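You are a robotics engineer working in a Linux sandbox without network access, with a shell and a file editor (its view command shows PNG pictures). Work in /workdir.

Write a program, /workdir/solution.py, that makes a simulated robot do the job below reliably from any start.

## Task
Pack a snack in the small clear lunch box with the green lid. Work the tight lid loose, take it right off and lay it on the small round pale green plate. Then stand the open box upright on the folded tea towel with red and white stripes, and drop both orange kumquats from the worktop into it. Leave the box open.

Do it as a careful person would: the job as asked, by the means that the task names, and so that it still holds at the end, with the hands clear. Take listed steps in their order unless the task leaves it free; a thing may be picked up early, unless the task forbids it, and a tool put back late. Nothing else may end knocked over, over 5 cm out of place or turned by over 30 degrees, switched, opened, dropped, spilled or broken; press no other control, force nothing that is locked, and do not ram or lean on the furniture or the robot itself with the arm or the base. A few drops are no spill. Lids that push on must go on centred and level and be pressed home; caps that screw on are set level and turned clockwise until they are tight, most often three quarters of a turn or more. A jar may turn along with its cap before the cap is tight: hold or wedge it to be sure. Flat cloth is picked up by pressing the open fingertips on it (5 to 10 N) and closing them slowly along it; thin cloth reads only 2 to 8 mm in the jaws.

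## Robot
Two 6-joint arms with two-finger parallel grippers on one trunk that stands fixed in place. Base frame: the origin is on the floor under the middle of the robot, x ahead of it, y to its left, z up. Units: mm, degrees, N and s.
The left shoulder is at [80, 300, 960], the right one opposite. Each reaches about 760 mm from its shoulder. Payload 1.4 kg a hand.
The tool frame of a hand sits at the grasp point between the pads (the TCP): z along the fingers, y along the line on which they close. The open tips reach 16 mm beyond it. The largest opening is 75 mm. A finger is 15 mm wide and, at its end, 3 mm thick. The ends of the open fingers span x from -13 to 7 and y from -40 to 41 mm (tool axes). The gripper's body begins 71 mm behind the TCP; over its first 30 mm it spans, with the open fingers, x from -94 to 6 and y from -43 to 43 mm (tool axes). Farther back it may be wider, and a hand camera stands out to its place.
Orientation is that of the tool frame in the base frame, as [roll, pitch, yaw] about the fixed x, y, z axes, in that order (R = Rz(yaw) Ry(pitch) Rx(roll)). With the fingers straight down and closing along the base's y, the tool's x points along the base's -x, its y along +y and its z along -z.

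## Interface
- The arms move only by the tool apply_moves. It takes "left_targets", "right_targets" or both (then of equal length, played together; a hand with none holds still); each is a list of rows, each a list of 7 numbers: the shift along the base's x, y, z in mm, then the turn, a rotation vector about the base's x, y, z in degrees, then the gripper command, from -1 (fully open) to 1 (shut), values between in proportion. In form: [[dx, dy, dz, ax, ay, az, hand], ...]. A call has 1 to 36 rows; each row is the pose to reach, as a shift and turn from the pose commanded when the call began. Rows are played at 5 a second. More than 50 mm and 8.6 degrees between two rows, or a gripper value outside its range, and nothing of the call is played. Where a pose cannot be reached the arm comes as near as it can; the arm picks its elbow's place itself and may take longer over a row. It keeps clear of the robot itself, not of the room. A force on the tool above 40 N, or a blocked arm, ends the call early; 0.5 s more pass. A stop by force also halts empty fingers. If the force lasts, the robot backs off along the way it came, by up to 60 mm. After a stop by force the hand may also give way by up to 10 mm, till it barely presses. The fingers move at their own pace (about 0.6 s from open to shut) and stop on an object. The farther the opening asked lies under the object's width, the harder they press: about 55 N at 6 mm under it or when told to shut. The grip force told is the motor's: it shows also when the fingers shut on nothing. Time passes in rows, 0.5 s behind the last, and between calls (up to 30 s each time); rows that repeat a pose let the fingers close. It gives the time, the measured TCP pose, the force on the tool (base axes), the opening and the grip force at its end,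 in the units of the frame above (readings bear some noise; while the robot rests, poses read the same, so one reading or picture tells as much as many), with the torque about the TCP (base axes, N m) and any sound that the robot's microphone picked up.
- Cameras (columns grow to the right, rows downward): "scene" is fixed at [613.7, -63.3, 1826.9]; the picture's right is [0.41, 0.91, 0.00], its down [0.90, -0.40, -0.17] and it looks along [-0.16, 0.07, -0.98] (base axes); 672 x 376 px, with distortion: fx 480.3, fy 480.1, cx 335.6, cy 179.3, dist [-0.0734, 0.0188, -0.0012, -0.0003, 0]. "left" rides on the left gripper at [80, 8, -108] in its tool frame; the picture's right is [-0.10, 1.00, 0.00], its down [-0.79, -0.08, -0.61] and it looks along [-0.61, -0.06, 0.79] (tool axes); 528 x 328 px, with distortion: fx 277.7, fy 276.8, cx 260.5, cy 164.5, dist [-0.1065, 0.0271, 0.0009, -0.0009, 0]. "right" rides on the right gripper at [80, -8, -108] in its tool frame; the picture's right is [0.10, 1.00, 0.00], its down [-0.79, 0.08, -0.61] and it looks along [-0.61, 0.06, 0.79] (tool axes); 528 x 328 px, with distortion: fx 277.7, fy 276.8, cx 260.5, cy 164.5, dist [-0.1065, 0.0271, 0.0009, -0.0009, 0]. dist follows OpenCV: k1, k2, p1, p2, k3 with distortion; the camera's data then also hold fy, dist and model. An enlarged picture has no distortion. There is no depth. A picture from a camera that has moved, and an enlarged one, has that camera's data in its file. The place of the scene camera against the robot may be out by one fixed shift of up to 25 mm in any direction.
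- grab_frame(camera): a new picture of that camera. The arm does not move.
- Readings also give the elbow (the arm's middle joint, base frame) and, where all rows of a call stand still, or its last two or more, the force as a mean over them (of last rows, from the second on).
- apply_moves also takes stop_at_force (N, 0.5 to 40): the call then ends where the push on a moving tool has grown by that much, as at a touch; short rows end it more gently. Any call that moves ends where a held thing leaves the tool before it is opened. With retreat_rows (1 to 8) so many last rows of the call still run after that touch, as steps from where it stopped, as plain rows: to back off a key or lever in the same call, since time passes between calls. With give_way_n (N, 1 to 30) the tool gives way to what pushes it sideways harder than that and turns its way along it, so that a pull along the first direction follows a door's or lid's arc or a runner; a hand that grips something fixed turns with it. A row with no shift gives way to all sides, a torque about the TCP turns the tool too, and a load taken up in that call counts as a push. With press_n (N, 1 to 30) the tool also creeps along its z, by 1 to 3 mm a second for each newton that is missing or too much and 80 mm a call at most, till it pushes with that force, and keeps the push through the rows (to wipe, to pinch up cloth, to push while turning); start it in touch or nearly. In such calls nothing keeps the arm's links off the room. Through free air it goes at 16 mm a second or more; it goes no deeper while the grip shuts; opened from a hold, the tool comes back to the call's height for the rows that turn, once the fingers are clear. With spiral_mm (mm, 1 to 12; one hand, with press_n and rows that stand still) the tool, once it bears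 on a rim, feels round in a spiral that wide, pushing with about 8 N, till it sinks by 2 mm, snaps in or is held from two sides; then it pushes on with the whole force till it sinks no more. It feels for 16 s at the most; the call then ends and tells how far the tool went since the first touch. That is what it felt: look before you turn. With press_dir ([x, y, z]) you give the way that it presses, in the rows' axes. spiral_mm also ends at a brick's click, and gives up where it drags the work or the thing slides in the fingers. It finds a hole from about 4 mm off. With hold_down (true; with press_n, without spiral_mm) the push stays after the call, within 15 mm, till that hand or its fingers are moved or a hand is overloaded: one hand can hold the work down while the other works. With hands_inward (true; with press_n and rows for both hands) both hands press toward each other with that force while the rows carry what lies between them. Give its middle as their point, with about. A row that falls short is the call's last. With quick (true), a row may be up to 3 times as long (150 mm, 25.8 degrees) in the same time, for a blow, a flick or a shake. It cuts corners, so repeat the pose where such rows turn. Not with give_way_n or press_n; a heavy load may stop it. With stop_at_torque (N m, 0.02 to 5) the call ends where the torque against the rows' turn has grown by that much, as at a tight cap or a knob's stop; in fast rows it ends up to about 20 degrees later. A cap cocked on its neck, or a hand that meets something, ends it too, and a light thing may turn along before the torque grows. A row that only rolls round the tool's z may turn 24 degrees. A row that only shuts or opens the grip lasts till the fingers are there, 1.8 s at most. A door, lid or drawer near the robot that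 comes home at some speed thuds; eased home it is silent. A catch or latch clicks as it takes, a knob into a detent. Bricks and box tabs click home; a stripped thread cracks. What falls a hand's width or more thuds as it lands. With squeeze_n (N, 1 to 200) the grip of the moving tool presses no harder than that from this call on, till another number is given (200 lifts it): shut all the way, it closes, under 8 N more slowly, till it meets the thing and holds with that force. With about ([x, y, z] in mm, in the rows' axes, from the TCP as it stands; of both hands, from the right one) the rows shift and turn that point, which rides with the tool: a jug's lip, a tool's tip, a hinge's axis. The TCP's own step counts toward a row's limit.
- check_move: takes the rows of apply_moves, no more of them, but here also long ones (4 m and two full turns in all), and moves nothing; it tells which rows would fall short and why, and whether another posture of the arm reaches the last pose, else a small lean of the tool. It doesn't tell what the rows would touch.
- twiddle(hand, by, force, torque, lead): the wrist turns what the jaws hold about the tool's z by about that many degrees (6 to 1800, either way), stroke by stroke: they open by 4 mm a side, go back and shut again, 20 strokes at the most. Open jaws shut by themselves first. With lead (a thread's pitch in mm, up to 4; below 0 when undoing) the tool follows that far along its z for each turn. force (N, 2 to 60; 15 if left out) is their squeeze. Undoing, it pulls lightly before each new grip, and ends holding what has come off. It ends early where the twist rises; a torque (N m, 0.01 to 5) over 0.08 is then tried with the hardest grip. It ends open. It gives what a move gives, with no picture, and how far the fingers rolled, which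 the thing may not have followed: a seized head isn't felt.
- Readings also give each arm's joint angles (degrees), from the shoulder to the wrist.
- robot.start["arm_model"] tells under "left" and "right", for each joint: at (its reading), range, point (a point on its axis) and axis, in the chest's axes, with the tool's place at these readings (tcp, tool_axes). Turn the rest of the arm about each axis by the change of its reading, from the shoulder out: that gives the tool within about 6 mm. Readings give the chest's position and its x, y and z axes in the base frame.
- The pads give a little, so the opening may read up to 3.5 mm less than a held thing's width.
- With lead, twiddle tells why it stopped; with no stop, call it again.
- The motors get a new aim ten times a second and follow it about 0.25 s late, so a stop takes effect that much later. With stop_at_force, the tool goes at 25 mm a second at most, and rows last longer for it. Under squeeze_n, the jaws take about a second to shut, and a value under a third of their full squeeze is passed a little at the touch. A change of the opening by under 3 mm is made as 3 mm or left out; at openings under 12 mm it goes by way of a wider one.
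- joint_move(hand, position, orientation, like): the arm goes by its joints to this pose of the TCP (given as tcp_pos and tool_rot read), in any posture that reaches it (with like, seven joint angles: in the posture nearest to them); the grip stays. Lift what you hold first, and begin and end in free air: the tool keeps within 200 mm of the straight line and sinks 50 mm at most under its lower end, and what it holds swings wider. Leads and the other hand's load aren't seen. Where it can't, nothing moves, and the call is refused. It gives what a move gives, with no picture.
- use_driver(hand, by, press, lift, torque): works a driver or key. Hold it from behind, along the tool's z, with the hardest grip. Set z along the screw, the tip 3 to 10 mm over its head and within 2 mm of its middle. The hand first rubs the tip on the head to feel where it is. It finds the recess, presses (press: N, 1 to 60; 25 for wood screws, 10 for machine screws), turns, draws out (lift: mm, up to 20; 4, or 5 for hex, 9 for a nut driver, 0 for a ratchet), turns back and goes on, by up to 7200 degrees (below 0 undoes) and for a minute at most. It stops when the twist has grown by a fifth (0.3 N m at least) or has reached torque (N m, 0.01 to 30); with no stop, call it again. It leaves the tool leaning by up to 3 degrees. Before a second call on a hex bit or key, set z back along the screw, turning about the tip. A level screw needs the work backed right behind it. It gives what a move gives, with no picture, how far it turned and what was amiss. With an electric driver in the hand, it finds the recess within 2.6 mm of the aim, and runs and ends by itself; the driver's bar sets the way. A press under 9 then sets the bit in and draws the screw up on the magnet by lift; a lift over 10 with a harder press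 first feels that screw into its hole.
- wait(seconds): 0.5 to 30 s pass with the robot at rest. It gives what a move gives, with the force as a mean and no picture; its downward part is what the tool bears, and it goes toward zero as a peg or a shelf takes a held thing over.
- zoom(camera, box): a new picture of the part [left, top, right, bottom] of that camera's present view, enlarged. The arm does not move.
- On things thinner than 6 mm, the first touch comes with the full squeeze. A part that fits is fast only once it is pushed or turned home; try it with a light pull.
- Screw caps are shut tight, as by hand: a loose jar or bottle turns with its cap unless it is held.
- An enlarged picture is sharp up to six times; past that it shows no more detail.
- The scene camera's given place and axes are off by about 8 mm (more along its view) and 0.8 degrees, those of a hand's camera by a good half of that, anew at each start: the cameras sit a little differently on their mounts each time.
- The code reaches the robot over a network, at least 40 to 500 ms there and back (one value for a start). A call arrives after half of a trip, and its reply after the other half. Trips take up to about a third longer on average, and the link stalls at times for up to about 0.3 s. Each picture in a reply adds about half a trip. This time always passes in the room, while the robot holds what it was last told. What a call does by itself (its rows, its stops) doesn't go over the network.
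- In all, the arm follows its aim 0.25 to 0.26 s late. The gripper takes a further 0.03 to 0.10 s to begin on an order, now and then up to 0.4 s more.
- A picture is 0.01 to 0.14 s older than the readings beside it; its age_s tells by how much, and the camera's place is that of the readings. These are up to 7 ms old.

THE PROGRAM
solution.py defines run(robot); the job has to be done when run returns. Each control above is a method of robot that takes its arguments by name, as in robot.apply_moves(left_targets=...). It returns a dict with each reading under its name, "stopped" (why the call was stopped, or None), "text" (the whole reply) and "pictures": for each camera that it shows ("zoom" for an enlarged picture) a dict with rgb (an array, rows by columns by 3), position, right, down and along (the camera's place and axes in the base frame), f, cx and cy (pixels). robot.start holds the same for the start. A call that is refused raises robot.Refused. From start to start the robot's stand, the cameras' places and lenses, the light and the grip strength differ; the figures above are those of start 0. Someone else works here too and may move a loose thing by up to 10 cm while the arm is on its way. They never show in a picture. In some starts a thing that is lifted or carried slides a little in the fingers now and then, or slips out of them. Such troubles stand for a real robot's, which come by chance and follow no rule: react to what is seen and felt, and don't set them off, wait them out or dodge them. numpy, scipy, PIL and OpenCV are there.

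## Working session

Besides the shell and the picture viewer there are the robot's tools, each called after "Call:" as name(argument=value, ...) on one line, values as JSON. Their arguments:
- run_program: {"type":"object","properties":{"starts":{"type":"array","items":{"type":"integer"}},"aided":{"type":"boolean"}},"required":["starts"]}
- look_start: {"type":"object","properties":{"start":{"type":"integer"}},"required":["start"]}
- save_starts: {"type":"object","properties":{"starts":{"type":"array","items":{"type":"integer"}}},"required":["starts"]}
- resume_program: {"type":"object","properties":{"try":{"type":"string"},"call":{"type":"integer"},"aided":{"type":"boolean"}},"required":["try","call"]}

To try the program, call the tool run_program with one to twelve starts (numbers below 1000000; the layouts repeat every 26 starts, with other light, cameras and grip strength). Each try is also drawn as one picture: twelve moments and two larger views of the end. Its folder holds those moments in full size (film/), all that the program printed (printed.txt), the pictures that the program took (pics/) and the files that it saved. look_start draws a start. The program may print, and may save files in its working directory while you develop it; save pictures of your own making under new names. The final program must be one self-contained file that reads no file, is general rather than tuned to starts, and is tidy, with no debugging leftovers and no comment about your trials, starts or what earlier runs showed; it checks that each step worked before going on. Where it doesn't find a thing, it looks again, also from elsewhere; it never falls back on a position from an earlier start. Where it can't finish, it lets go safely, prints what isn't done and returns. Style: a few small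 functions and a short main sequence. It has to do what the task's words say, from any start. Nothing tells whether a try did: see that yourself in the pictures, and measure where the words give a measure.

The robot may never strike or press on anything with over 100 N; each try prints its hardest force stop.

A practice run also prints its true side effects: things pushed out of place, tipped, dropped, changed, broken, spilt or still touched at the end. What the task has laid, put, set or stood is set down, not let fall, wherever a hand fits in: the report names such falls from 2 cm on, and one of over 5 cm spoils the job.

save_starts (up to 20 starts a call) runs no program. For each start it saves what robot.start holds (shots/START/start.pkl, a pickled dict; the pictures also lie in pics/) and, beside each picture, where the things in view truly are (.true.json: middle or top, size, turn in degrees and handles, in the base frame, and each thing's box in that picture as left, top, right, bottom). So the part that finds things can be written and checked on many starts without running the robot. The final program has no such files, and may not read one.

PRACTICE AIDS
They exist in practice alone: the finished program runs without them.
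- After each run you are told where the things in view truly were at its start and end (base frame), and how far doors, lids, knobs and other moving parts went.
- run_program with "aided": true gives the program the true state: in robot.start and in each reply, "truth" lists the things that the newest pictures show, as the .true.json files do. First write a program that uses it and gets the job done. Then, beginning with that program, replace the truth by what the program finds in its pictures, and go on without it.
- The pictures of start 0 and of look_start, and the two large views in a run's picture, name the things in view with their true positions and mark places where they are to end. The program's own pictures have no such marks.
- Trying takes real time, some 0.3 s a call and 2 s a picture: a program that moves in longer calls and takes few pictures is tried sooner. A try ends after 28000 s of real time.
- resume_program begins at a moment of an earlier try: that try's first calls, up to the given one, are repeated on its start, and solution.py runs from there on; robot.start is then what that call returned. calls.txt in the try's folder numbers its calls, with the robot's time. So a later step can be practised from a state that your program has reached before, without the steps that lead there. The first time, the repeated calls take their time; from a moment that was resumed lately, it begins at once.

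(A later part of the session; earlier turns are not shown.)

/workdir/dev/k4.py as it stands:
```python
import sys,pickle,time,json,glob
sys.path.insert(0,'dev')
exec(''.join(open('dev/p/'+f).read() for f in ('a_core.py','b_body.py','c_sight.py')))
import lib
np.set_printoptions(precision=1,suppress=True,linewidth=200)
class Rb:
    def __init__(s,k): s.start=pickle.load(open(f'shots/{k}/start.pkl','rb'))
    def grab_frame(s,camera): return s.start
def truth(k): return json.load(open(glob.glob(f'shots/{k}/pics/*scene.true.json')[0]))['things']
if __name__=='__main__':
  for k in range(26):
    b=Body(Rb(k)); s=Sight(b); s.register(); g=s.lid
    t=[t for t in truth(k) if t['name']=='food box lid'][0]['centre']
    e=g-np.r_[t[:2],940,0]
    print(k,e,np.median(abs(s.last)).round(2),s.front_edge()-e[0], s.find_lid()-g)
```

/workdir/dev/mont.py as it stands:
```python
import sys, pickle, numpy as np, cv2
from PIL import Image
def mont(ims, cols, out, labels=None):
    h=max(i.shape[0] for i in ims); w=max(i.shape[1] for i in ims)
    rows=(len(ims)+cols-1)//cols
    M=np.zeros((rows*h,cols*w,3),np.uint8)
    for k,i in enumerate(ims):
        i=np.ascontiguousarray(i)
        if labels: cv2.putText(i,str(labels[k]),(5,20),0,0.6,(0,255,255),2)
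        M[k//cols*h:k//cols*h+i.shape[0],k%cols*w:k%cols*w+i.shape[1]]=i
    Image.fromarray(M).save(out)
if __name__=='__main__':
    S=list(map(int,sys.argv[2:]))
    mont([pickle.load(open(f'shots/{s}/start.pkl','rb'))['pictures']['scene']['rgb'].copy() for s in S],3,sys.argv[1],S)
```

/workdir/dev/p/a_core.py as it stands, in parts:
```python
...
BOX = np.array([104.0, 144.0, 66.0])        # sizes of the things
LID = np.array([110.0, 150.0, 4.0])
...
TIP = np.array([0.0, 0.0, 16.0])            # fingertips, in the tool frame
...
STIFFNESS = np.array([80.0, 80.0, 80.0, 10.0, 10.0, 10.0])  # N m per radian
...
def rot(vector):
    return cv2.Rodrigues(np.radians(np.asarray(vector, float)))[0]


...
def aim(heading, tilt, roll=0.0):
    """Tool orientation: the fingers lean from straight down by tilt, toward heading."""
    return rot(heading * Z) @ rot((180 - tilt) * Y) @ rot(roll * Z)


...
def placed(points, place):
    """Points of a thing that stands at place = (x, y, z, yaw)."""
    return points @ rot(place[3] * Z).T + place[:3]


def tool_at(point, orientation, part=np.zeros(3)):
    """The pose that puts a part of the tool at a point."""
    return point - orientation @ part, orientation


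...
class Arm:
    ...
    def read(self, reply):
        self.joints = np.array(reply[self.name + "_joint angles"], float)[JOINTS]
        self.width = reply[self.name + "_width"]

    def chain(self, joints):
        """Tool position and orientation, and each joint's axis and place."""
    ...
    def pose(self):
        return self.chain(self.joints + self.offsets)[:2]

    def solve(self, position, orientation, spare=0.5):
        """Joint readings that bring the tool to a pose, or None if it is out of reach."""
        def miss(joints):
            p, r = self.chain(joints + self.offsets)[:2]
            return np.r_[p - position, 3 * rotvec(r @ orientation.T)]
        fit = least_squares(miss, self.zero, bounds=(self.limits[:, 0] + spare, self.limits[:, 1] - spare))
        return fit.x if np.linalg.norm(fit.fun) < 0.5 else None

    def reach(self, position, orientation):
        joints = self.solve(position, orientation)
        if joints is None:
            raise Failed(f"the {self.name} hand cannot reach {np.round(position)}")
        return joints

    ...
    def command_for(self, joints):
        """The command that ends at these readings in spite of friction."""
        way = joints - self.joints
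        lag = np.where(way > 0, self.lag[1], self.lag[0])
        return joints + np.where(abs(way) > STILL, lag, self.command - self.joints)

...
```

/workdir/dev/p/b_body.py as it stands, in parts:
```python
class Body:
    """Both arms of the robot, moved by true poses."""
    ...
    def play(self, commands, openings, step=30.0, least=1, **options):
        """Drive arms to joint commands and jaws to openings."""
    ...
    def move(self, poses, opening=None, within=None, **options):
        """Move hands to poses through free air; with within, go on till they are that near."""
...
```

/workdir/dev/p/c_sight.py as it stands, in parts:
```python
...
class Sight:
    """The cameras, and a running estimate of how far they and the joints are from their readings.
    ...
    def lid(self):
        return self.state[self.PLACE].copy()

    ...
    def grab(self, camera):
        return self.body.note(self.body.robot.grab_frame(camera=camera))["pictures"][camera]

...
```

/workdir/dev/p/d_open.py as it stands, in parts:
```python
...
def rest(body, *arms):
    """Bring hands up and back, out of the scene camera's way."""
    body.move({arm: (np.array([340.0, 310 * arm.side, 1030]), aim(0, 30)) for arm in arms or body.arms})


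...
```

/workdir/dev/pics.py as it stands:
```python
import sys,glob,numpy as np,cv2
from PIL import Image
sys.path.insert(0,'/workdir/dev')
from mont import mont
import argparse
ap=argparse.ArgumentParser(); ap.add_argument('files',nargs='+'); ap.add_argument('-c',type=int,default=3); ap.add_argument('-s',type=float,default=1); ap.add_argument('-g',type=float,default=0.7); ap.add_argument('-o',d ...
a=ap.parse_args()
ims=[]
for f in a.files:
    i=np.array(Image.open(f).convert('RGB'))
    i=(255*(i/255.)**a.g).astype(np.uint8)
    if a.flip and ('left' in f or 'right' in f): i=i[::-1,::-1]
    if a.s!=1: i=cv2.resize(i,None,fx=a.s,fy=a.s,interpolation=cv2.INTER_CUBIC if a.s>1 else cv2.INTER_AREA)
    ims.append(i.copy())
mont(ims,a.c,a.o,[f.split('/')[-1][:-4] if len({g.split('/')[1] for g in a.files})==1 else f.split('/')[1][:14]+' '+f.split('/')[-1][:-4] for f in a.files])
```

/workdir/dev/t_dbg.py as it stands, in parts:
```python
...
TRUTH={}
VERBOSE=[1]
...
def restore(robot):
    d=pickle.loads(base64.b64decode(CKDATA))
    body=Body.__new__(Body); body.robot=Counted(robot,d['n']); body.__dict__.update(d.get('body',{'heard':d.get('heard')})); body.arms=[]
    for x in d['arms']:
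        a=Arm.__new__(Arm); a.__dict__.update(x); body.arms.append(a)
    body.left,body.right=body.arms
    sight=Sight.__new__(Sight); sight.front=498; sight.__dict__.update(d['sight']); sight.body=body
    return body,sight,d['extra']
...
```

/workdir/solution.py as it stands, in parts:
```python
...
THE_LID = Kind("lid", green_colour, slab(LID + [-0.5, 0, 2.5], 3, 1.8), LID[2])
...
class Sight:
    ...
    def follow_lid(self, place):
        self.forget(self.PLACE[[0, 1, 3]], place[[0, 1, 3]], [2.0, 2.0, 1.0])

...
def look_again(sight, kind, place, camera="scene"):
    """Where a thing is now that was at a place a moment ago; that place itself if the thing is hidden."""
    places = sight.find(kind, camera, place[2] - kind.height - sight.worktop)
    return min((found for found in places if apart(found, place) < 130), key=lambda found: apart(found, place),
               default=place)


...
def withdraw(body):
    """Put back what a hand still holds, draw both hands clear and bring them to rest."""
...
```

```bash
cd /workdir; for r in 004 005 006 007; do echo "=== $r";  sed -n '/^def run/,$p' runs/${r}_start0/solution.py | head -30 | cut -c1-170; done; tail -12 runs/005_start0/printed.txt | cut -c1-150;  tail -12 runs/006_start0/printed.txt | cut -c1-150
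```

```text
=== 004
def run(robot):
    L=Arm(robot,'left'); Rr=Arm(robot,'right')
    Rr.go([400,-300,1000],aim(0,10))
    Rr.go([600,-150,1100],aim(20,90))
    zoom_at(robot,Rr.mp+Rr.mR@[0,0,-60],80)
    Rr.go(R=aim(20,90,90))
    zoom_at(robot,Rr.mp+Rr.mR@[0,0,-60],80)
    Rr.go(g=1,hold=4)
    robot.grab_frame(camera='right')
    Rr.go(R=aim(20,90,0))
    zoom_at(robot,Rr.mp+Rr.mR@[0,0,-60],80)
    R=aim(45,50); u=np.array([1,1,0])/2**.5
    c=np.array([568,-202,912])
    Rr.go(c-30*u+[0,0,60],R,g=-1)
    Rr.go(c-30*u,R)
    show(robot,'before','right')
    Rr.go(c+17*u,R,step=8)
    show(robot,'in','right')
    Rr.go(g=1,hold=8,squeeze_n=20)
    show(robot,'shut','right')
    Rr.go(Rr.p+[0,0,30],step=8)
    show(robot,'up','right')
    zoom_at(robot,[600,-150,900],80)
=== 005
def run(robot):
    L=Arm(robot,'left'); Rr=Arm(robot,'right')
    Rr.go([400,-300,1000],aim(0,10),g=1)
    L.go([400,300,1000],aim(0,10),g=1)
    L.go([600,-30,990],aim(-60,55))
    L.go([605,-30,922])
    L.go([610,-46,922])
    Rr.go([600,-230,990],aim(15,50))
    Rr.go([608,-230,938])
    show(robot,'before','right')
    show(robot,'before','left')
    for y in range(-215,-150,6):
        Rr.go([608,y,938],step=3,hold=2)
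        print('   L',Rr.r['left_tcp_pos'],Rr.r['left_wrist_force'])
        show(robot,str(y),'right')
        if Rr.r['stopped']: break
    zoom_at(robot,[600,-130,900],80)
=== 006
def run(robot):
    L=Arm(robot,'left'); Rr=Arm(robot,'right')
    Rr.go([400,-300,1000],aim(0,10),g=1)
    L.go([400,300,1000],aim(0,10),g=1)
    L.go([600,-30,990],aim(-60,55))
    L.go([605,-30,918])
    L.go([610,-46,918])
    Rr.go([600,-230,990],aim(15,50))
    Rr.go([608,-230,938])
    both(L,Rr,{},dict(p=[608,-203,938]))
    pl,Rl,pr,Rr0=L.mp.copy(),L.mR.copy(),Rr.mp.copy(),Rr.mR.copy()
    for k in range(1,11):
        t=[]
        for a,p0,R0,s in ((L,pl,Rl,-1),(Rr,pr,Rr0,1)):
            d=0.5*(p0-a.mp); d[1]=s*14
            t.append(dict(p=a.p+d,R=Rot.from_rotvec(0.7*Rot.from_matrix(R0@a.mR.T).as_rotvec()).as_matrix()@a.R))
        r=both(L,Rr,*t,hold=2,tag=str(k))
        show(robot,str(k),'right')
        if r['stopped']: break
    zoom_at(robot,[600,-130,900],80)
=== 007
def run(robot):
    L=Arm(robot,'left'); Rr=Arm(robot,'right'); L.k=Kin(robot,'left'); Rr.k=Kin(robot,'right')
    L.s=-1; Rr.s=1; tip=np.array([6,0,16.])
    both(L,Rr,dict(p=[400,300,1000],R=aim(0,10),g=1),dict(p=[400,-300,1000],R=aim(0,10),g=1),n=4)
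    for a in (L,Rr):
        a.T=spreader(a.s,30,62,5); a.c=np.array([595,-130-72*a.s,924.]); a.P=a.c-a.T@tip
        print(a.k.ik(a.P,a.T))
    def tg(f): return [f(a) for a in (L,Rr)]
    both(L,Rr,*tg(lambda a:dict(p=a.P+[-20,-25*a.s,70],R=a.T)),n=16)
    both(L,Rr,*tg(lambda a:dict(p=a.P+[0,-15*a.s,-4],R=a.T)),n=4)
    show(robot,'near','left'); show(robot,'near','right')
    for P in (3,7,11):
        t=[]
        for a in (L,Rr):
            p,R=a.k.loaded(a.P+[0,0,-3],a.T,np.array([0,P*a.s,0]),tip); t.append(dict(p=p,R=R))
        both(L,Rr,*t,n=6,hold=2,tag=f'P{P}')
        for a in (L,Rr): print('    dev',np.round(a.mp+a.mR@tip-a.c,1),np.round(np.degrees(Rot.from_matrix(a.mR@a.T.T).as_rotvec()),1))
    show(robot,'sq','left'); show(robot,'sq','right')
    for w in (13,17,21,25):
        both(L,Rr,{},dict(g=1-2*w/75),n=3,tag=f'w{w}')
        show(robot,'w','right')
    zoom_at(robot,[600,-130,900],80)
 right cmd [ 608. -173.  938.] err [  2.  -22.2   3.3] aerr [-2.  -0.6 -2.4] F [-3.7 -4.6 -0.7] w 0.0 stop None pics []
   L [613.1, -35.9, 923.0] [-5.6, 4.8, -1.8]
-173 [('food box', [624.0, -120.0, 903.0], -90.0, 0), ('food box lid', [624.0, -120.0, 938.0], -90.0, 0)]
 right cmd [ 608. -167.  938.] err [  2.7 -25.1   3.3] aerr [-2.4 -0.7 -2.8] F [-3.3 -3.8  1. ] w 0.0 stop None pics []
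   L [614.9, -33.6, 922.7] [-5.9, 4.9, -0.9]
-167 [('food box', [626.0, -118.0, 903.0], -90.0, 0), ('food box lid', [626.0, -118.0, 938.0], -90.0, 0)]
 right cmd [ 608. -161.  938.] err [  3.2 -28.3   3.6] aerr [-2.7 -0.6 -3.2] F [-5.3 -5.8  0.4] w 0.0 stop None pics []
   L [616.0, -31.4, 922.3] [-5.9, 5.5, -0.5]
-161 [('food box', [627.0, -115.0, 903.0], -90.0, 0), ('food box lid', [627.0, -115.0, 938.0], -90.0, 0)]
 right cmd [ 608. -155.  938.] err [  3.9 -31.3   3.5] aerr [-3.1 -0.7 -3.7] F [-3.9 -6.  -1.2] w 0.0 stop None pics []
   L [617.6, -29.0, 922.0] [-5.7, 6.0, -0.5]
-155 [('food box', [628.0, -113.0, 903.0], -91.0, 0), ('food box lid', [628.0, -113.0, 938.0], -91.0, 0)]
5 r at [ 612.  -202.4  942. ] err [ 12.5 -69.4   4.9] aerr [ -7.6  -1.3 -10.2] F [ -2.9 -11.2   2.2] w 0.0 41.1 
5 [('food box', [627.0, -132.0, 903.0], -90.0, 0), ('food box lid', [627.0, -132.0, 938.0], -90.0, 0)]
6 l at [624.5 -53.5 915.4] err [ 39.8  76.5 -14.9] aerr [ 7.9  0.7 11.2] F [ 0.1 12.9  1.9] w 0.0 42.1 
6 r at [ 613.3 -201.3  942.7] err [ 16.9 -82.3   5.8] aerr [ -9.1  -1.8 -12.4] F [ -3.8 -13.1   1.6] w 0.0 40.5 
6 [('food box', [629.0, -132.0, 903.0], -90.0, 0), ('food box lid', [629.0, -132.0, 938.0], -90.0, 0)]
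7 l at [626.8 -56.  915.2] err [ 49.4  88.  -18.7] aerr [ 8.9  0.7 13.2] F [ 1.  14.7  2.3] w 0.0 42.1 
7 r at [ 614.4 -201.3  942.8] err [ 21.8 -96.3   6.5] aerr [-10.7  -2.3 -14.5] F [ -2.  -14.4   3.9] w 0.0 40.8 
7 [('food box', [631.0, -133.0, 903.0], -91.0, 0), ('food box lid', [631.0, -133.0, 938.0], -91.0, 0)]
8 l at [625.8 -49.3 909.7] err [ 56.8 108.7 -28. ] aerr [12.4  1.2 16.2] F [0.1 0.1 0.4] w 0.0 42.1 stopped in row 4 (left hand): the arm was blocked 
8 r at [ 613.8 -209.   942.2] err [  25.5 -118.     6.6] aerr [-14.5  -2.7 -18. ] F [-1.3 -0.5  1.1] w 0.0 40.3 stopped in row 4 (left hand): the arm 
['stops so far: 1', 'stopped in row 4 (left hand): the arm was blocked (hand on something outside); the commanded pose is now the measured one']
8 [('food box', [632.0, -133.0, 903.0], -91.0, 0), ('food box lid', [632.0, -133.0, 938.0], -91.0, 0)]
```

```bash
cd /workdir; cat > dev/x_common.py <<'E'
from scipy.optimize import brentq
def led(side,heading,tilt,lead):
    """upright jaws, lower finger leading by lead degrees"""
    def f(roll):
        R=aim(heading,tilt,roll); up=R[:,1]*np.sign(R[2,1]); return up@(Y*side)-np.sin(np.radians(lead))
    return aim(heading,tilt,brentq(f,side*10,side*130))
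def corner(R,n):
    c=np.array([[x,y,16.] for x in (-7,6) for y in (-3,3)]); return c[np.argmin(c@R.T@n)]
def wind(arm,q,force,tip):
    p,o,ax,pl=arm.chain(q); return np.degrees(np.cross(ax,p+o@tip-pl)@force/1000/STIFFNESS)
def holds_for(body,lid,Rl,Rr,xl=24,xr=24,zl=11,zr=11):
    H={}
    for arm,R,x,z in ((body.left,Rl,xl,zl),(body.right,Rr,xr,zr)):
        n=rot(lid[3]*Z)@Y*arm.side; R=rot(lid[3]*Z)@R
        H[arm]=placed(np.array([x-BOX[0]/2,arm.side*BOX[1]/2,-LID[2]-z]),lid),n,R,corner(R,n)
    return H
def off(body,H,out,up=0.,**o):
    body.move({a:tool_at(p+out*n+up*(Z-0.4*X),R,c) for a,(p,n,R,c) in H.items()},opening=0,**o)
def sq(body,H,P,D,step=12):
    cmd={}
    for (a,(p,n,R,c)),d in zip(H.items(),D):
        q=a.reach(*tool_at(p,R,c)); cmd[a]=a.command_for(q+wind(a,q,-P*n-d*Z,c))
    body.play(cmd,{},step=step)
def dev(H): return [a.pose()[0]+a.pose()[1]@c-p for a,(p,n,R,c) in H.items()]
def tb():
    t=TRUTH['food box']; return 'box %s y%.0f t%.0f'%([int(x) for x in t['centre']],t['yaw']+90,t['tilt'])
def show(tag,body,H):
    r=body.robot.reply
    print(tag,*['%s d%s F%s'%(a.name[0],np.round(d).astype(int),np.round(r[a.name+'_wrist_force']).astype(int)) for a,d in zip(H,dev(H))],tb())
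_truth0=_truth
def _truth(r):
    import io,contextlib
    with contextlib.redirect_stdout(io.StringIO()): _truth0(r)
E
cat > dev/k18.py <<'E'
from k4 import *
exec(open('dev/p/d_open.py').read()); _truth=None
exec(open('dev/x_common.py').read())
b=Body(Rb(0))
def test(arm,R,y):
    H=holds_for(b,np.array([620,y,940,0.]),R,R); p,n,R,c=H[arm]
    q=arm.solve(*tool_at(p,R,c),spare=2)
    if q is None or arm.solve(*tool_at(p+14*n-7*Z,R,c),spare=1) is None: return '   --   '
    P,o,ax,pl=arm.chain(q); J=np.cross(ax,P+o@c-pl).T/1000; C=J@np.diag(1/STIFFNESS)@J.T*1000
    return '%.0f/%.0f/%.0f'%tuple(np.diag(C))
for h in (-45,-55,-65,-75):
  for t in (45,55,65,72,82):
    print(h,t,'flat',*[test(b.left,aim(h,t),y).ljust(9) for y in (-130,-80,-30)],'| lead4',*[test(b.left,led(1,h,t,4),y).ljust(9) for y in (-130,-80,-30)])
R=aim(55,82,-71.5); print(np.degrees(np.arcsin(R[:,1]@Y)),R)
E
python3 dev/k18.py
```

```text
-45 45 flat 6/7/9     6/7/9     6/7/8     | lead4 6/7/10    6/7/9     6/7/9    
-45 55 flat 6/7/11    6/6/10    5/6/9     | lead4 5/7/11    5/7/11    5/7/10   
-45 65 flat 5/6/12    5/6/11    5/6/10    | lead4 4/7/13    4/7/12    4/6/12   
-45 72 flat 5/6/12    5/6/12    4/6/11    | lead4 4/6/13    4/6/13    3/6/12   
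-45 82 flat 4/6/13    4/5/12    4/5/11    | lead4 3/6/14    3/6/13    3/6/13   
-55 45 flat 7/7/9     6/7/8     6/6/8     | lead4 6/7/9     6/7/9     6/7/8    
-55 55 flat 6/6/10    6/6/9     6/6/9     | lead4 6/7/11    6/6/10    5/6/10   
-55 65 flat 6/6/11    5/6/10    5/5/10    | lead4 5/6/12    5/6/11    5/6/11   
-55 72 flat 5/5/12    5/5/11    5/5/10    | lead4 5/6/13    4/6/12    4/6/11   
-55 82 flat 5/5/12    5/5/11    4/5/10    | lead4 4/6/13    4/6/13    3/5/12   
-65 45 flat    --     7/6/8     6/6/7     | lead4 7/7/9     7/7/8     6/6/8    
-65 55 flat 6/6/9     6/6/9     6/6/8     | lead4 6/6/10    6/6/9     6/6/9    
-65 65 flat 6/5/10    6/5/9     5/5/9     | lead4 6/6/11    5/5/10    5/5/10   
-65 72 flat 6/5/11    5/5/10    5/5/9     | lead4 5/5/12    5/5/11    5/5/10   
-65 82 flat 5/4/11    5/4/10    5/4/9     | lead4 5/5/12    4/5/11    4/5/10   
-75 45 flat    --        --     6/6/7     | lead4    --     7/6/7     7/6/7    
-75 55 flat 7/5/9     6/5/8     6/5/7     | lead4 7/6/9     6/6/8     6/6/8    
-75 65 flat 6/5/9     6/5/9     5/5/8     | lead4 6/5/10    6/5/9     5/5/8    
-75 72 flat 6/4/10    6/4/9     5/4/8     | lead4 6/5/10    5/5/9     5/5/9    
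-75 82 flat 6/4/10    5/4/9     5/4/8     | lead4 5/4/11    5/4/10    5/4/9    
4.237208605374686 [[ 0.8 -0.3  0.6]
 [-0.6  0.1  0.8]
 [-0.3 -0.9 -0.1]]
```

```bash
cd /workdir; cat > dev/x1.py <<'E'
def run(robot):
    VERBOSE[0]=0
    body,sight,_=restore(robot)
    Rr=aim(55,82,-71.5)
    for name,Rl in (('flat55',aim(-55,50)),('lead4',led(1,-58,72,4)),('lead-4',led(1,-58,72,-4)),('lead12',led(1,-58,72,12)),('lead-15',aim(-58,72,90)),('flat70',aim(-70,50)),('lead4 70',led(1,-72,68,4))):
        print('==',name)
        try:
            sight.follow_lid(look_again(sight,THE_LID,sight.lid))
            H=holds_for(body,sight.lid,Rl,Rr,zl=9)
            off(body,H,30,55); off(body,H,10,within=3)
            sq(body,H,2,(0,0)); show('touch',body,H)
            for D in (1,3,5,7):
                sq(body,H,10,(D,2)); show(D,body,H)
                if min(d[2] for d in dev(H))<-12: break
            off(body,H,14,step=15); off(body,H,30,55)
        except Failed as e: print('FAIL',e); withdraw(body)
E
cat > dev/rs.sh <<'E'
#!/bin/sh
# rs.sh run ckname tails...
cd /workdir; r=$1; c=$2; shift; shift; (cat dev/p/*.py dev/t_dbg.py; echo "CKDATA='$(base64 -w0 runs/$r/ck_$c.pkl)'"; cat "$@") > solution.py; python3 -m py_compile solution.py; cat runs/$r/printed.txt runs/$r/log.txt 2>/dev/null | grep "CK $c"
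E
dev/rs.sh 025_start8 cal dev/x_common.py dev/x1.py
```

```text
CK cal call 22
```

Call:
resume_program(try="runs/025_start8", call=22, aided=true)

```text
start 8: the program ran to its end; ended at 138 s after 69 calls; force stops 0; side effects: none; picture: runs/026_start8/film.png
truly, at the start (base frame, mm): food box middle [620.0, -80.0, 903.0], turned -90.0 degrees; folded tea towel middle [660.0, 120.0, 878.0], turned -90.0 degrees; kumquat middle [530.0, 20.0, 883.0], turned -90.0 degrees; kumquat middle [529.0, 100.0, 883.0], turned -90.0 degrees; small plate middle [600.0, -280.0, 880.0], turned -90.0 degrees; food box lid middle [620.0, -80.0, 938.0], turned -90.0 degrees; peninsula top drawer middle [737.0, 168.0, 708.0], slid to 0.0 (shut 0.0, open 450.0); rice bowl middle [822.0, -300.0, 897.0], turned -90.0 degrees; tumbler middle [835.0, 230.0, 925.0], turned -90.0 degrees; peninsula cupboard door middle [539.0, -416.0, 479.0], turned to 0.0 degrees (shut 0.0, open 88.0); tumbler middle [845.0, 350.0, 925.0], turned -90.0 degrees
truly, at the end (base frame, mm): food box middle [614.0, -82.0, 903.0], turned -93.0 degrees; folded tea towel middle [663.0, 120.0, 878.0], turned -91.0 degrees; kumquat middle [530.0, 20.0, 883.0], turned -90.0 degrees; kumquat middle [529.0, 100.0, 883.0], turned -90.0 degrees; food box lid middle [614.0, -82.0, 938.0], turned -93.0 degrees; small plate middle [600.0, -280.0, 880.0], turned -90.0 degrees; rice bowl middle [822.0, -300.0, 897.0], turned -90.0 degrees; tumbler middle [835.0, 230.0, 925.0], turned -90.0 degrees; peninsula top drawer middle [737.0, 168.0, 708.0], slid to 0.0 (shut 0.0, open 450.0); lotus seeds jar middle [960.0, -20.0, 918.0], turned -90.0 degrees; tumbler middle [845.0, 350.0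, 925.0], turned -90.0 degrees
truly, parts that move: peninsula top drawer slides from 0 (shut) to 450 (open) mm: 0 at the start, 0 to 0 on the way, 0 at the end; peninsula cupboard door turns from 0 (shut) to 88 (open) degrees: 0 at the start, 0 to 0 on the way, 0 at the end; peninsula middle drawer slides from 0 (shut) to 450 (open) mm: 0 at the start, 0 to 0 on the way, 0 at the end
  4] box [622, -83, 903] y-1 t0
5 l d[ -2 -12   1] F[3 7 9] r d[-5  9 -1] F[  1 -10   4] box [622, -83, 903] y-1 t0
7 l d[ -6 -10  -5] F[1 8 9] r d[-6 10 -2] F[-1 -9  2] box [622, -82, 903] y-1 t0
== lead4
33   see lid scene [611.2 -80.3 937.2  -2.2] [1.0, 1.01]
touch l d[-1 -6  4] F[-4  3  1] r d[-2  7  2] F[-4 -1  1] box [621, -81, 903] y-3 t0
1 l d[ -4 -10   3] F[4 7 2] r d[-5 11  1] F[ 1 -8  4] box [621, -81, 903] y-3 t0
3 l d[ -4 -10   3] F[2 7 3] r d[-5 10  1] F[-1 -8  2] box [621, -81, 903] y-3 t0
5 l d[-23  -8 -35] F[-1  7  3] r d[-6 11  0] F[ 0 -8  3] box [620, -80, 903] y-3 t0
== lead-4
42   see lid scene [610.1 -81.2 937.2  -3.2] [1.0, 1.01]
touch l d[-2 -7  6] F[-4  3 -1] r d[-4  6  0] F[-3 -1  2] box [620, -82, 903] y-3 t0
1 l d[ -5 -11   5] F[2 8 3] r d[-5 10 -1] F[ 1 -9  2] box [620, -82, 903] y-3 t0
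3 l d[ -5 -11   5] F[2 6 4] r d[-5 10 -1] F[ 0 -9  3] box [620, -82, 903] y-3 t0
5 l d[-25  -7 -47] F[2 7 2] r d[-6 12 -1] F[ 1 -7  3] box [619, -80, 903] y-3 t0
== lead12
53   see lid scene [609.3 -82.1 937.2  -2.7] [1.0, 1.01]
touch l d[-5 -6 -1] F[-5  4  1] r d[-2  7  1] F[-3 -2  1] box [619, -82, 903] y-3 t0
1 l d[ -8 -10  -4] F[-4 10  1] r d[-4 11  0] F[-1 -8  2] box [620, -83, 903] y-3 t0
3 l d[-20  -9 -26] F[3 6 4] r d[-4 11  0] F[ 0 -8  3] box [620, -83, 903] y-3 t0
== lead-15
61   see lid scene [609.4 -83.1 937.2  -3.4] [1.0, 1.01]
touch l d[-5 -7  2] F[-4  4  2] r d[-3  6  1] F[-4 -2  2] box [619, -84, 903] y-3 t0
1 l d[-11 -10  -9] F[1 7 0] r d[-5 10  0] F[-1 -9  5] box [619, -84, 903] y-4 t0
3 l d[-23  -9 -36] F[2 8 2] r d[-5 11  0] F[ 0 -8  4] box [619, -83, 903] y-3 t0
== flat70
69   see lid scene [608.7 -83.9 937.2  -3.4] [1.0, 1.01]
touch l d[-7 -6  2] F[-7  3 -2] r d[-4  7  1] F[ 0 -2 -2] box [618, -84, 903] y-3 t0
1 l d[ -7 -10   3] F[-7 11  0] r d[-5 10  1] F[-1 -9  3] box [618, -85, 903] y-4 t0
3 l d[ -7 -10   2] F[6 7 7] r d[-5 10  1] F[ 0 -9  3] box [618, -85, 903] y-4 t0
5 l d[ -8 -10   1] F[0 8 5] r d[-5 10  1] F[-1 -9  3] box [618, -85, 903] y-4 t0
7 l d[-31  -4 -43] F[-2  8  0] r d[-7 15  0] F[ 0 -8  2] box [614, -78, 903] y-2 t0
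== lead4 70
80   see lid scene [603.7 -81.6 937.2  -0.6] [1.0, 1.01]
touch l d[-2 -5  5] F[-3  2  0] r d[-5  8  2] F[-1 -1 -2] box [614, -82, 903] y-2 t0
1 l d[-3 -9  4] F[-5  9  1] r d[-7 11  1] F[-1 -8  3] box [614, -82, 903] y-2 t0
3 l d[-11  -8 -11] F[7 5 4] r d[-7 11  1] F[ 0 -8  3] box [614, -82, 903] y-3 t0
5 l d[-12  -8 -14] F[2 6 5] r d[-7 11  0] F[-2 -9  3] box [615, -82, 903] y-3 t0
```

```bash
cd /workdir; cat > dev/x2.py <<'E'
def run(robot):
    VERBOSE[0]=0
    body,sight,_=restore(robot); Sight.find=_find
    Rl=aim(-55,50)
    for h,t,lead in ((55,82,4),(55,82,1),(55,82,8),(55,82,15),(70,82,4),(70,82,1),(82,84,4),(82,86,1),(40,80,4)):
        Rr=led(-1,h,t,lead)
        try:
            sight.follow_lid(look_again(sight,THE_LID,sight.lid))
            H=holds_for(body,sight.lid,Rl,Rr,zl=9,zr=13,xr=30,xl=30)
            off(body,H,30,55); off(body,H,10,within=3)
            body.play({},{body.right:8},least=3)
            sq(body,H,2,(0,0)); sq(body,H,12,(3,0)); d0=dev(H)[1]; o=[]
            for D in (2,3,4,5,6,7,8,9,10):
                sq(body,H,12,(3,D)); d=dev(H)[1]-d0; o.append(round(d[2]))
                if d[2]<-7: break
            print((h,t,lead),np.round(d0),o,np.round(d),np.round(dev(H)[0]),tb())
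            off(body,H,14,step=15); off(body,H,30,55)
        except Failed as e: print((h,t,lead),'FAIL',e); withdraw(body)
E
dev/rs.sh 025_start8 cal dev/x_common.py dev/x2.py
```

```text
CK cal call 22
```

Call:
resume_program(try="runs/025_start8", call=22, aided=true)

```text
start 8: the program ran to its end; ended at 226 s after 143 calls; force stops 0; side effects: small plate was pushed out of place; picture: runs/027_start8/film.png
truly, at the start (base frame, mm): food box middle [620.0, -80.0, 903.0], turned -90.0 degrees; folded tea towel middle [660.0, 120.0, 878.0], turned -90.0 degrees; kumquat middle [530.0, 20.0, 883.0], turned -90.0 degrees; kumquat middle [529.0, 100.0, 883.0], turned -90.0 degrees; small plate middle [600.0, -280.0, 880.0], turned -90.0 degrees; food box lid middle [620.0, -80.0, 938.0], turned -90.0 degrees; peninsula top drawer middle [737.0, 168.0, 708.0], slid to 0.0 (shut 0.0, open 450.0); rice bowl middle [822.0, -300.0, 897.0], turned -90.0 degrees; tumbler middle [835.0, 230.0, 925.0], turned -90.0 degrees; peninsula cupboard door middle [539.0, -416.0, 479.0], turned to 0.0 degrees (shut 0.0, open 88.0); tumbler middle [845.0, 350.0, 925.0], turned -90.0 degrees
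truly, at the end (base frame, mm): food box middle [623.0, -85.0, 903.0], turned -87.0 degrees; folded tea towel middle [660.0, 120.0, 878.0], turned -90.0 degrees; kumquat middle [530.0, 20.0, 883.0], turned -90.0 degrees; kumquat middle [529.0, 100.0, 883.0], turned -90.0 degrees; small plate middle [658.0, -243.0, 880.0], turned -90.0 degrees; food box lid middle [623.0, -85.0, 938.0], turned -87.0 degrees; rice bowl middle [822.0, -300.0, 897.0], turned -90.0 degrees; tumbler middle [835.0, 230.0, 925.0], turned -90.0 degrees; peninsula top drawer middle [737.0, 168.0, 708.0], slid to 0.0 (shut 0.0, open 450.0); lotus seeds jar lid middle [960.0, -20.0, 963.0], turned -90.0 degrees; lotus seeds jar middle [960.0, -20.0, 918.0], turned -90.0 degrees; colander middle [970.0, -375.0, 918.0], turned -90.0 degrees; macadamias can middle [815.0, -575.0, 927.0], turned -125.0 degrees; tumbler middle [845.0, 350.0, 925.0], turned -90.0 degrees
truly, parts that move: peninsula top drawer slides from 0 (shut) to 450 (open) mm: 0 at the start, 0 to 0 on the way, 0 at the end; peninsula cupboard door turns from 0 (shut) to 88 (open) degrees: 0 at the start, 0 to 0 on the way, 0 at the end
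(55, 82, 4) [-4.  9.  2.] [-2, -2, -2, -4, -8] [-2. -0. -8.] [  0. -13.   5.] box [621, -83, 903] y-1 t0
(55, 82, 1) [-5. 10. -0.] [-2, -2, -2, -5, -12] [ -3.  -0. -12.] [ -3. -13.   4.] box [621, -84, 903] y-2 t0
(55, 82, 8) [-6.  9.  0.] [-1, -2, -2, -3, -8] [-2. -0. -8.] [ -4. -13.   6.] box [620, -87, 903] y-2 t0
(55, 82, 15) [-6. 10. -1.] [-2, -2, -3, -4, -7] [-2. -0. -7.] [ -3. -13.   0.] box [617, -87, 903] y-9 t0
(70, 82, 4) [-4.  8. -0.] [-1, -1, -4, -4, -4, -6, -7, -9] [-2. -1. -9.] [ -5. -15.   5.] box [615, -93, 903] y-9 t0
(70, 82, 1) [-3.  8.  1.] [-2, -2, -3, -4, -11] [ -4.   0. -11.] [ -4. -16.   4.] box [614, -97, 903] y-10 t0
(82, 84, 4) [ 5. 11. 22.] [-4, -4, -5, -5, -6, -7, -7, -8] [-5.  2. -8.] [-7. -9.  1.] box [613, -95, 903] y-9 t0
(82, 86, 1) [ 3.  5. -2.] [-3, -2, -5, -5, -6, -7, -7] [ 3.  0. -7.] [-35. -15. -25.] box [624, -86, 903] y6 t0
(40, 80, 4) [-5.  9.  2.] [-2, -3, -3, -3, -4, -5, -6, -7] [-2. -0. -7.] [  1. -11.   5.] box [623, -89, 903] y5 t0
```

```bash
cd /workdir; cat > dev/x2.py <<'E'
def run(robot):
    VERBOSE[0]=0
    body,sight,_=restore(robot); Sight.find=_find
    Rr=aim(55,50)
    for h,t,lead in ((58,74,0),(58,74,2),(58,74,4),(58,74,7),(58,74,12),(45,74,1),(45,74,4),(35,74,2),(70,74,1),(70,74,4),(58,60,2),(58,84,2)):
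        Rl=led(1,-h,t,lead)
        try:
            sight.follow_lid(look_again(sight,THE_LID,sight.lid))
            H=holds_for(body,sight.lid,Rl,Rr,zl=16,zr=9,xr=36,xl=36)
            off(body,H,30,55); off(body,H,10,within=3)
            body.play({},{body.left:8},least=3)
            sq(body,H,2,(0,0)); sq(body,H,12,(0,3)); d0=dev(H)[0]; o=[]
            for D in (2,3,4,5,6,7,8,9,10):
                sq(body,H,12,(D,3)); d=dev(H)[0]-d0; o.append(round(d[2]))
                if d[2]<-13: break
            print((h,t,lead),np.round(d0),o,np.round(d),np.round(dev(H)[1]),tb())
            off(body,H,14,step=15); off(body,H,30,55)
        except Failed as e: print((h,t,lead),'FAIL',e); withdraw(body)
E
dev/rs.sh 025_start8 cal dev/x_common.py dev/x2.py
```

```text
CK cal call 22
```

Call:
resume_program(try="runs/025_start8", call=22, aided=true)

```text
start 8: the program ran to its end; ended at 262 s after 171 calls; force stops 12, the hardest at 64 N; side effects: none; picture: runs/028_start8/film.png
truly, at the start (base frame, mm): food box middle [620.0, -80.0, 903.0], turned -90.0 degrees; folded tea towel middle [660.0, 120.0, 878.0], turned -90.0 degrees; kumquat middle [530.0, 20.0, 883.0], turned -90.0 degrees; kumquat middle [529.0, 100.0, 883.0], turned -90.0 degrees; small plate middle [600.0, -280.0, 880.0], turned -90.0 degrees; food box lid middle [620.0, -80.0, 938.0], turned -90.0 degrees; peninsula top drawer middle [737.0, 168.0, 708.0], slid to 0.0 (shut 0.0, open 450.0); rice bowl middle [822.0, -300.0, 897.0], turned -90.0 degrees; tumbler middle [835.0, 230.0, 925.0], turned -90.0 degrees; peninsula cupboard door middle [539.0, -416.0, 479.0], turned to 0.0 degrees (shut 0.0, open 88.0); tumbler middle [845.0, 350.0, 925.0], turned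 -90.0 degrees
truly, at the end (base frame, mm): food box middle [626.0, -85.0, 903.0], turned -95.0 degrees; folded tea towel middle [666.0, 128.0, 878.0], turned -96.0 degrees; kumquat middle [530.0, 20.0, 883.0], turned -90.0 degrees; kumquat middle [529.0, 100.0, 883.0], turned -90.0 degrees; food box lid middle [626.0, -85.0, 938.0], turned -95.0 degrees; small plate middle [600.0, -280.0, 880.0], turned -90.0 degrees; rice bowl middle [822.0, -300.0, 897.0], turned -90.0 degrees; tumbler middle [835.0, 230.0, 925.0], turned -90.0 degrees; peninsula top drawer middle [737.0, 168.0, 708.0], slid to 0.0 (shut 0.0, open 450.0); lotus seeds jar lid middle [960.0, -20.0, 963.0], turned -90.0 degrees; lotus seeds jar middle [960.0, -20.0, 918.0], turned -90.0 degrees; tumbler middle [845.0, 350.0, 925.0], turned -90.0 degrees; colander middle [970.0, -375.0, 918.0], turned -90.0 degrees
truly, parts that move: peninsula top drawer slides from 0 (shut) to 450 (open) mm: 0 at the start, 0 to 0 on the way, 0 at the end; peninsula cupboard door turns from 0 (shut) to 88 (open) degrees: 0 at the start, 0 to 0 on the way, 0 at the end; peninsula middle drawer slides from 0 (shut) to 450 (open) mm: 0 at the start, 0 to 0 on the way, 0 at the end
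ool passed its limit at 48 N (the readings are from after the stop); the commanded pose is now the measured one 185.6 rest:499<withdraw:757
   !! 133 [] stopped in row 3 (left hand): the force on the tool passed its limit at 51 N (the readings are from after the stop); the commanded pose is now the measured one 186.9 off:859<_run_code:88
(35, 74, 2) FAIL a move was stopped: stopped in row 3 (left hand): the force on the tool passed its limit at 51 N (the readings are from after the stop); the commanded pose is now the measured one
   !! 134 [] stopped in row 3 (left hand): the force on the tool passed its limit at 46 N (the readings are from after the stop); the commanded pose is now the measured one 188.1 withdraw:755<_run_code:88
   !! 135 [] stopped in row 4 (left hand): the force on the tool passed its limit at 49 N (the readings are from after the stop); the commanded pose is now the measured one 189.3 withdraw:755<_run_code:88
   !! 136 [] stopped in row 3 (left hand): the force on the tool passed its limit at 59 N (the readings are from after the stop); the commanded pose is now the measured one 190.5 rest:499<withdraw:757
   !! 138 [] stopped in row 5 (left hand): the force on the tool passed its limit at 64 N (the readings are from after the stop); the commanded pose is now the measured one 192.1 off:859<_run_code:88
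(70, 74, 1) FAIL a move was stopped: stopped in row 5 (left hand): the force on the tool passed its limit at 64 N (the readings are from after the stop); the commanded pose is now the measured one
   !! 139 [] stopped in row 4 (left hand): the force on the tool passed its limit at 43 N (the readings are from after the stop); the commanded pose is now the measured one 193.4 withdraw:755<_run_code:88
   !! 140 [] stopped in row 4 (left hand): the force on the tool passed its limit at 47 N (the readings are from after the stop); the commanded pose is now the measured one 194.7 withdraw:755<_run_code:88
   !! 141 [] stopped in row 3 (left hand): the force on the tool passed its limit at 54 N (the readings are from after the stop); the commanded pose is now the measured one 195.9 rest:499<withdraw:757
(70, 74, 4) [ -6. -12.   4.] [-1, -2, -3, -4, -6, -7, -8, -10, -12] [ -4.   1. -12.] [-4. 12.  2.] box [624, -83, 903] y-5 t0
(58, 60, 2) [ -5. -12.   5.] [-2, -3, -3, -5, -45] [-22.   4. -45.] [-4. 14.  2.] box [627, -82, 903] y-6 t0
(58, 84, 2) [ -6. -11.   5.] [-2, -2, -2, -7, -16] [ -6.   0. -16.] [-1. 11.  4.] box [628, -84, 903] y-5 t0
```

```bash
cd /workdir; cut -c1-170 runs/028_start8/printed.txt | head -16; sed -n '118,140p' runs/028_start8/calls.txt | tr '\n' ';' | cut -c1-900; ls runs/028_start8/film runs/028_start8/pics | tr '\n' ' '
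```

```text
(58, 74, 0) [ -4. -11.   7.] [-2, -3, -3, -6, -17] [ -7.   1. -17.] [-7. 12.  1.] box [620, -81, 903] y-1 t0
(58, 74, 2) [ -5. -13.   7.] [-2, -3, -3, -7, -32] [-12.   2. -32.] [-3. 10.  3.] box [621, -82, 903] y-1 t0
(58, 74, 4) [ -5. -11.   2.] [-1, -1, -2, -10, -32] [-12.   3. -32.] [-7. 14.  0.] box [621, -80, 903] y-2 t0
(58, 74, 7) [-7. -9. -2.] [-2, -3, -4, -4, -20] [ -9.   0. -20.] [-4. 14.  2.] box [622, -79, 903] y-3 t0
(58, 74, 12) [ -5. -12.   5.] [-2, -2, -2, -7, -8, -11, -13, -13] [ -5.   1. -13.] [-7. 11.  2.] box [621, -81, 903] y-4 t0
(45, 74, 1) [ -3. -11.   7.] [-3, -5, -5, -5, -6, -9, -17] [ -8.  -1. -17.] [-4. 11.  2.] box [623, -82, 903] y-5 t0
(45, 74, 4) [ -6. -11.   6.] [-1, -2, -3, -3, -5, -49] [-18.   2. -49.] [-3. 13.  0.] box [624, -82, 904] y-5 t1
   !! 128 [] stopped in row 3 (left hand): the force on the tool passed its limit at 40 N (the readings are from after the stop); the commanded pose is now the measured o
(45, 74, 4) FAIL a move was stopped: stopped in row 3 (left hand): the force on the tool passed its limit at 40 N (the readings are from after the stop); the commanded po
   !! 129 [] stopped in row 3 (left hand): the force on the tool passed its limit at 50 N (the readings are from after the stop); the commanded pose is now the measured o
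   !! 130 [] stopped in row 4 (left hand): the force on the tool passed its limit at 52 N (the readings are from after the stop); the commanded pose is now the measured o
   !! 131 [] stopped in row 3 (left hand): the force on the tool passed its limit at 48 N (the readings are from after the stop); the commanded pose is now the measured o
   !! 133 [] stopped in row 3 (left hand): the force on the tool passed its limit at 51 N (the readings are from after the stop); the commanded pose is now the measured o
(35, 74, 2) FAIL a move was stopped: stopped in row 3 (left hand): the force on the tool passed its limit at 51 N (the readings are from after the stop); the commanded po
   !! 134 [] stopped in row 3 (left hand): the force on the tool passed its limit at 46 N (the readings are from after the stop); the commanded pose is now the measured o
   !! 135 [] stopped in row 4 (left hand): the force on the tool passed its limit at 49 N (the readings are from after the stop); the commanded pose is now the measured o
118 167.3 s apply_moves;119 168.7 s apply_moves;120 170.7 s apply_moves;121 171.9 s apply_moves;122 173.5 s apply_moves;123 174.7 s apply_moves;124 175.8 s apply_moves;125 177.0 s apply_moves;126 178.2 s apply_moves;127 181.0 s apply_moves;128 182.0 s apply_moves;129 183.2 s apply_moves;130 184.5 s apply_moves;131 185.6 s apply_moves;132 185.7 s grab_frame;133 186.9 s apply_moves;134 188.1 s apply_moves;135 189.3 s apply_moves;136 190.5 s apply_moves;137 190.6 s grab_frame;138 192.1 s apply_moves;139 193.4 s apply_moves;140 194.7 s apply_moves;
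runs/028_start8/film: 00_39s.png 01_45s.png 02_62s.png 03_80s.png 04_99s.png 05_112s.png 06_133s.png 07_149s.png 08_181s.png 09_196s.png 10_232s.png 11_262s.png  runs/028_start8/pics: 029_scene.json 029_scene.png 030_scene.json 030_scene.png 049_scene.json 049_scene.png 067_scene.json 067_scene.png 084_scene.json 084_scene.png 102_scene.json 102_scene.png 122_scene.json 122_scene.png 139_scene.json 139_scene.png 159_scene.json 159_scene.png 164_scene.json 164_scene.png 169_scene.json 169_scene.png 190_scene.json 190_scene.png 208_scene.json 208_scene.png 
```

```bash
cd /workdir; python3 dev/pics.py -c 2 -g 0.7 -s 1 runs/028_start8/film/08_181s.png runs/028_start8/pics/159_scene.png
```

```text
(no output)
```

View /workdir/dev/v.png

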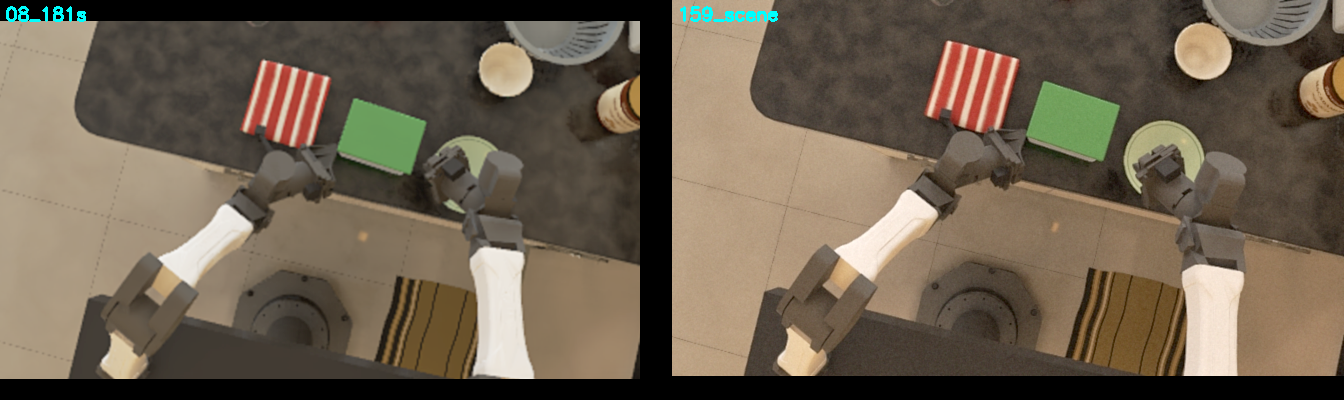

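```bash
cd /workdir; cat > dev/x3.py <<'E'
def tl():
    t=TRUTH['food box lid']; return 'lid %s y%.0f t%.0f'%([int(x) for x in t['centre']],t['yaw']+90,t['tilt'])
def reclose(body,sight):
    rest(body); sight.follow_lid(look_again(sight,THE_LID,sight.lid)); a=body.right; R=aim(20,45)
    p=sight.lid[:3]
    body.move({a:tool_at(p+50*Z,R,TIP)},opening=0); body.move({a:tool_at(p,R,TIP)})
    q=a.reach(*tool_at(p,R,TIP)); body.heard=''
    for f in (10,18,25):
        body.play({a:q+wind(a,q,-f*Z,TIP)},{},step=12)
        if 'click' in body.heard: break
    body.move({a:tool_at(p+50*Z,R,TIP)},step=15); rest(body); sight.grab('scene'); print('reclose',f,body.heard,tl())
def ladder(body,sight,Rl,Rr,both,Dl,Dr,Ps,**kw):
    body.heard=''
    H=holds_for(body,sight.lid,Rl,Rr,**kw); off(body,H,30,55)
    for P in Ps:
        sight.follow_lid(look_again(sight,THE_LID,sight.lid))
        H=holds_for(body,sight.lid,Rl,Rr,**kw)
        off(body,H,10,within=3); sq(body,H,2,(0,0)); sq(body,H,P,(Dl*P,Dr*P)); d0=dev(H)
        if min(d[2] for d in d0)>-12:
            body.play({},dict.fromkeys(body.arms if both else [body.right],22),least=6,squeeze_n=200)
        print(P,*np.round(d0+dev(H)).astype(int),tb(),tl()[-8:])
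        off(body,H,14,step=15)
        if 'pop' in body.heard: break
    off(body,H,30,55); print('end',tb(),tl())
def run(robot):
    VERBOSE[0]=0
    body,sight,_=restore(robot); Sight.find=_find
    Rr=aim(55,82,-71.5)
    print('A'); ladder(body,sight,led(1,-58,76,4),Rr,True,0,0,range(6,21,2),xl=30,xr=30); reclose(body,sight)
    print('B'); ladder(body,sight,aim(-55,50),Rr,False,0.3,0,range(8,23,2),xl=30,xr=30,zl=9)
E
dev/rs.sh 025_start6 cal dev/x_common.py dev/x3.py
```

```text
CK cal call 22
```

Call:
resume_program(try="runs/025_start6", call=22, aided=true)

```text
start 6: the program ran to its end; ended at 147 s after 48 calls; force stops 0; side effects: none; picture: runs/029_start6/film.png
truly, at the start (base frame, mm): food box middle [620.0, -130.0, 903.0], turned -90.0 degrees; folded tea towel middle [660.0, 70.0, 878.0], turned -90.0 degrees; kumquat middle [530.0, -30.0, 883.0], turned -90.0 degrees; kumquat middle [529.0, 50.0, 883.0], turned -90.0 degrees; small plate middle [600.0, -330.0, 880.0], turned -90.0 degrees; food box lid middle [620.0, -130.0, 938.0], turned -90.0 degrees; peninsula top drawer middle [737.0, 118.0, 708.0], slid to 0.0 (shut 0.0, open 450.0); rice bowl middle [822.0, -350.0, 897.0], turned -90.0 degrees; tumbler middle [845.0, 300.0, 925.0], turned -90.0 degrees
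truly, at the end (base frame, mm): food box middle [616.0, -133.0, 903.0], turned -90.0 degrees; folded tea towel middle [660.0, 70.0, 878.0], turned -90.0 degrees; kumquat middle [530.0, -30.0, 883.0], turned -90.0 degrees; kumquat middle [529.0, 50.0, 883.0], turned -90.0 degrees; food box lid middle [617.0, -133.0, 939.0], turned -87.0 degrees; small plate middle [600.0, -330.0, 880.0], turned -90.0 degrees; rice bowl middle [822.0, -350.0, 897.0], turned -90.0 degrees; tumbler middle [835.0, 180.0, 925.0], turned -90.0 degrees; peninsula top drawer middle [737.0, 118.0, 708.0], slid to 0.0 (shut 0.0, open 450.0); lotus seeds jar lid middle [960.0, -70.0, 963.0], turned -90.0 degrees; lotus seeds jar middle [960.0, -70.0, 918.0], turned -90.0 degrees; tumbler middle [845.0, 300.0, 925.0], turned -90.0 degrees; colander middle [970.0, -425.0, 918.0], turned -90.0 degrees
truly, parts that move: peninsula top drawer slides from 0 (shut) to 450 (open) mm: 0 at the start, 0 to 0 on the way, 0 at the end; peninsula middle drawer slides from 0 (shut) to 450 (open) mm: 0 at the start, 0 to 0 on the way, 0 at the end
A
6 [-5 -7  3] [-3  5  0] [-5 -6 -1] [-4  5  0] box [622, -129, 905] y-1 t2 ] y-1 t2
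8 [-5 -7  2] [-5  7 -1] [-5 -7  2] [-3  6  4] box [627, -129, 910] y-2 t5 ] y-2 t5
   !! 40 ['heard: pop'] None 82.5 ladder:894<_run_code:88
10 [-4 -9  6] [-5  8 -2] [-2 -6  8] [-4  8  1] box [627, -126, 906] y-3 t2 ] y-4 t4
end box [624, -127, 903] y-2 t0 lid [623, -127, 939] y-2 t0
   !! 46 ['heard: snap'] None 97.3 reclose:880<_run_code:88
reclose 25  lid [618, -129, 938] y-2 t0
B
8 [  0 -12  17] [-3  4  0] [  0 -12  17] [-1  4 -1] box [621, -131, 903] y-4 t0 ] y-3 t0
   !! 68 ['heard: pop'] None 142.5 ladder:894<_run_code:88
10 [-2 -9  3] [-5  6  1] [-4 -8  1] [-4  6  4] box [620, -131, 903] y-4 t0 ] y-1 t2
end box [616, -133, 903] y0 t0 lid [617, -133, 939] y3 t0
```

```bash
cd /workdir; python3 - <<'E'
s=open('dev/x3.py').read()
s=s[:s.index("    print('A')")]+"""    print('B'); ladder(body,sight,aim(-55,50),Rr,False,0.3,0,range(6,23,2),xl=30,xr=30,zl=11); reclose(body,sight)
    print('C'); ladder(body,sight,led(1,-58,76,4),Rr,False,0,0,range(6,21,2),xl=30,xr=30); reclose(body,sight)
    print('A'); ladder(body,sight,led(1,-58,76,4),Rr,True,0,0,range(6,21,2),xl=30,xr=30)
"""
open('dev/x3.py','w').write(s)
E
dev/rs.sh 025_start6 cal dev/x_common.py dev/x3.py
```

```text
CK cal call 22
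```

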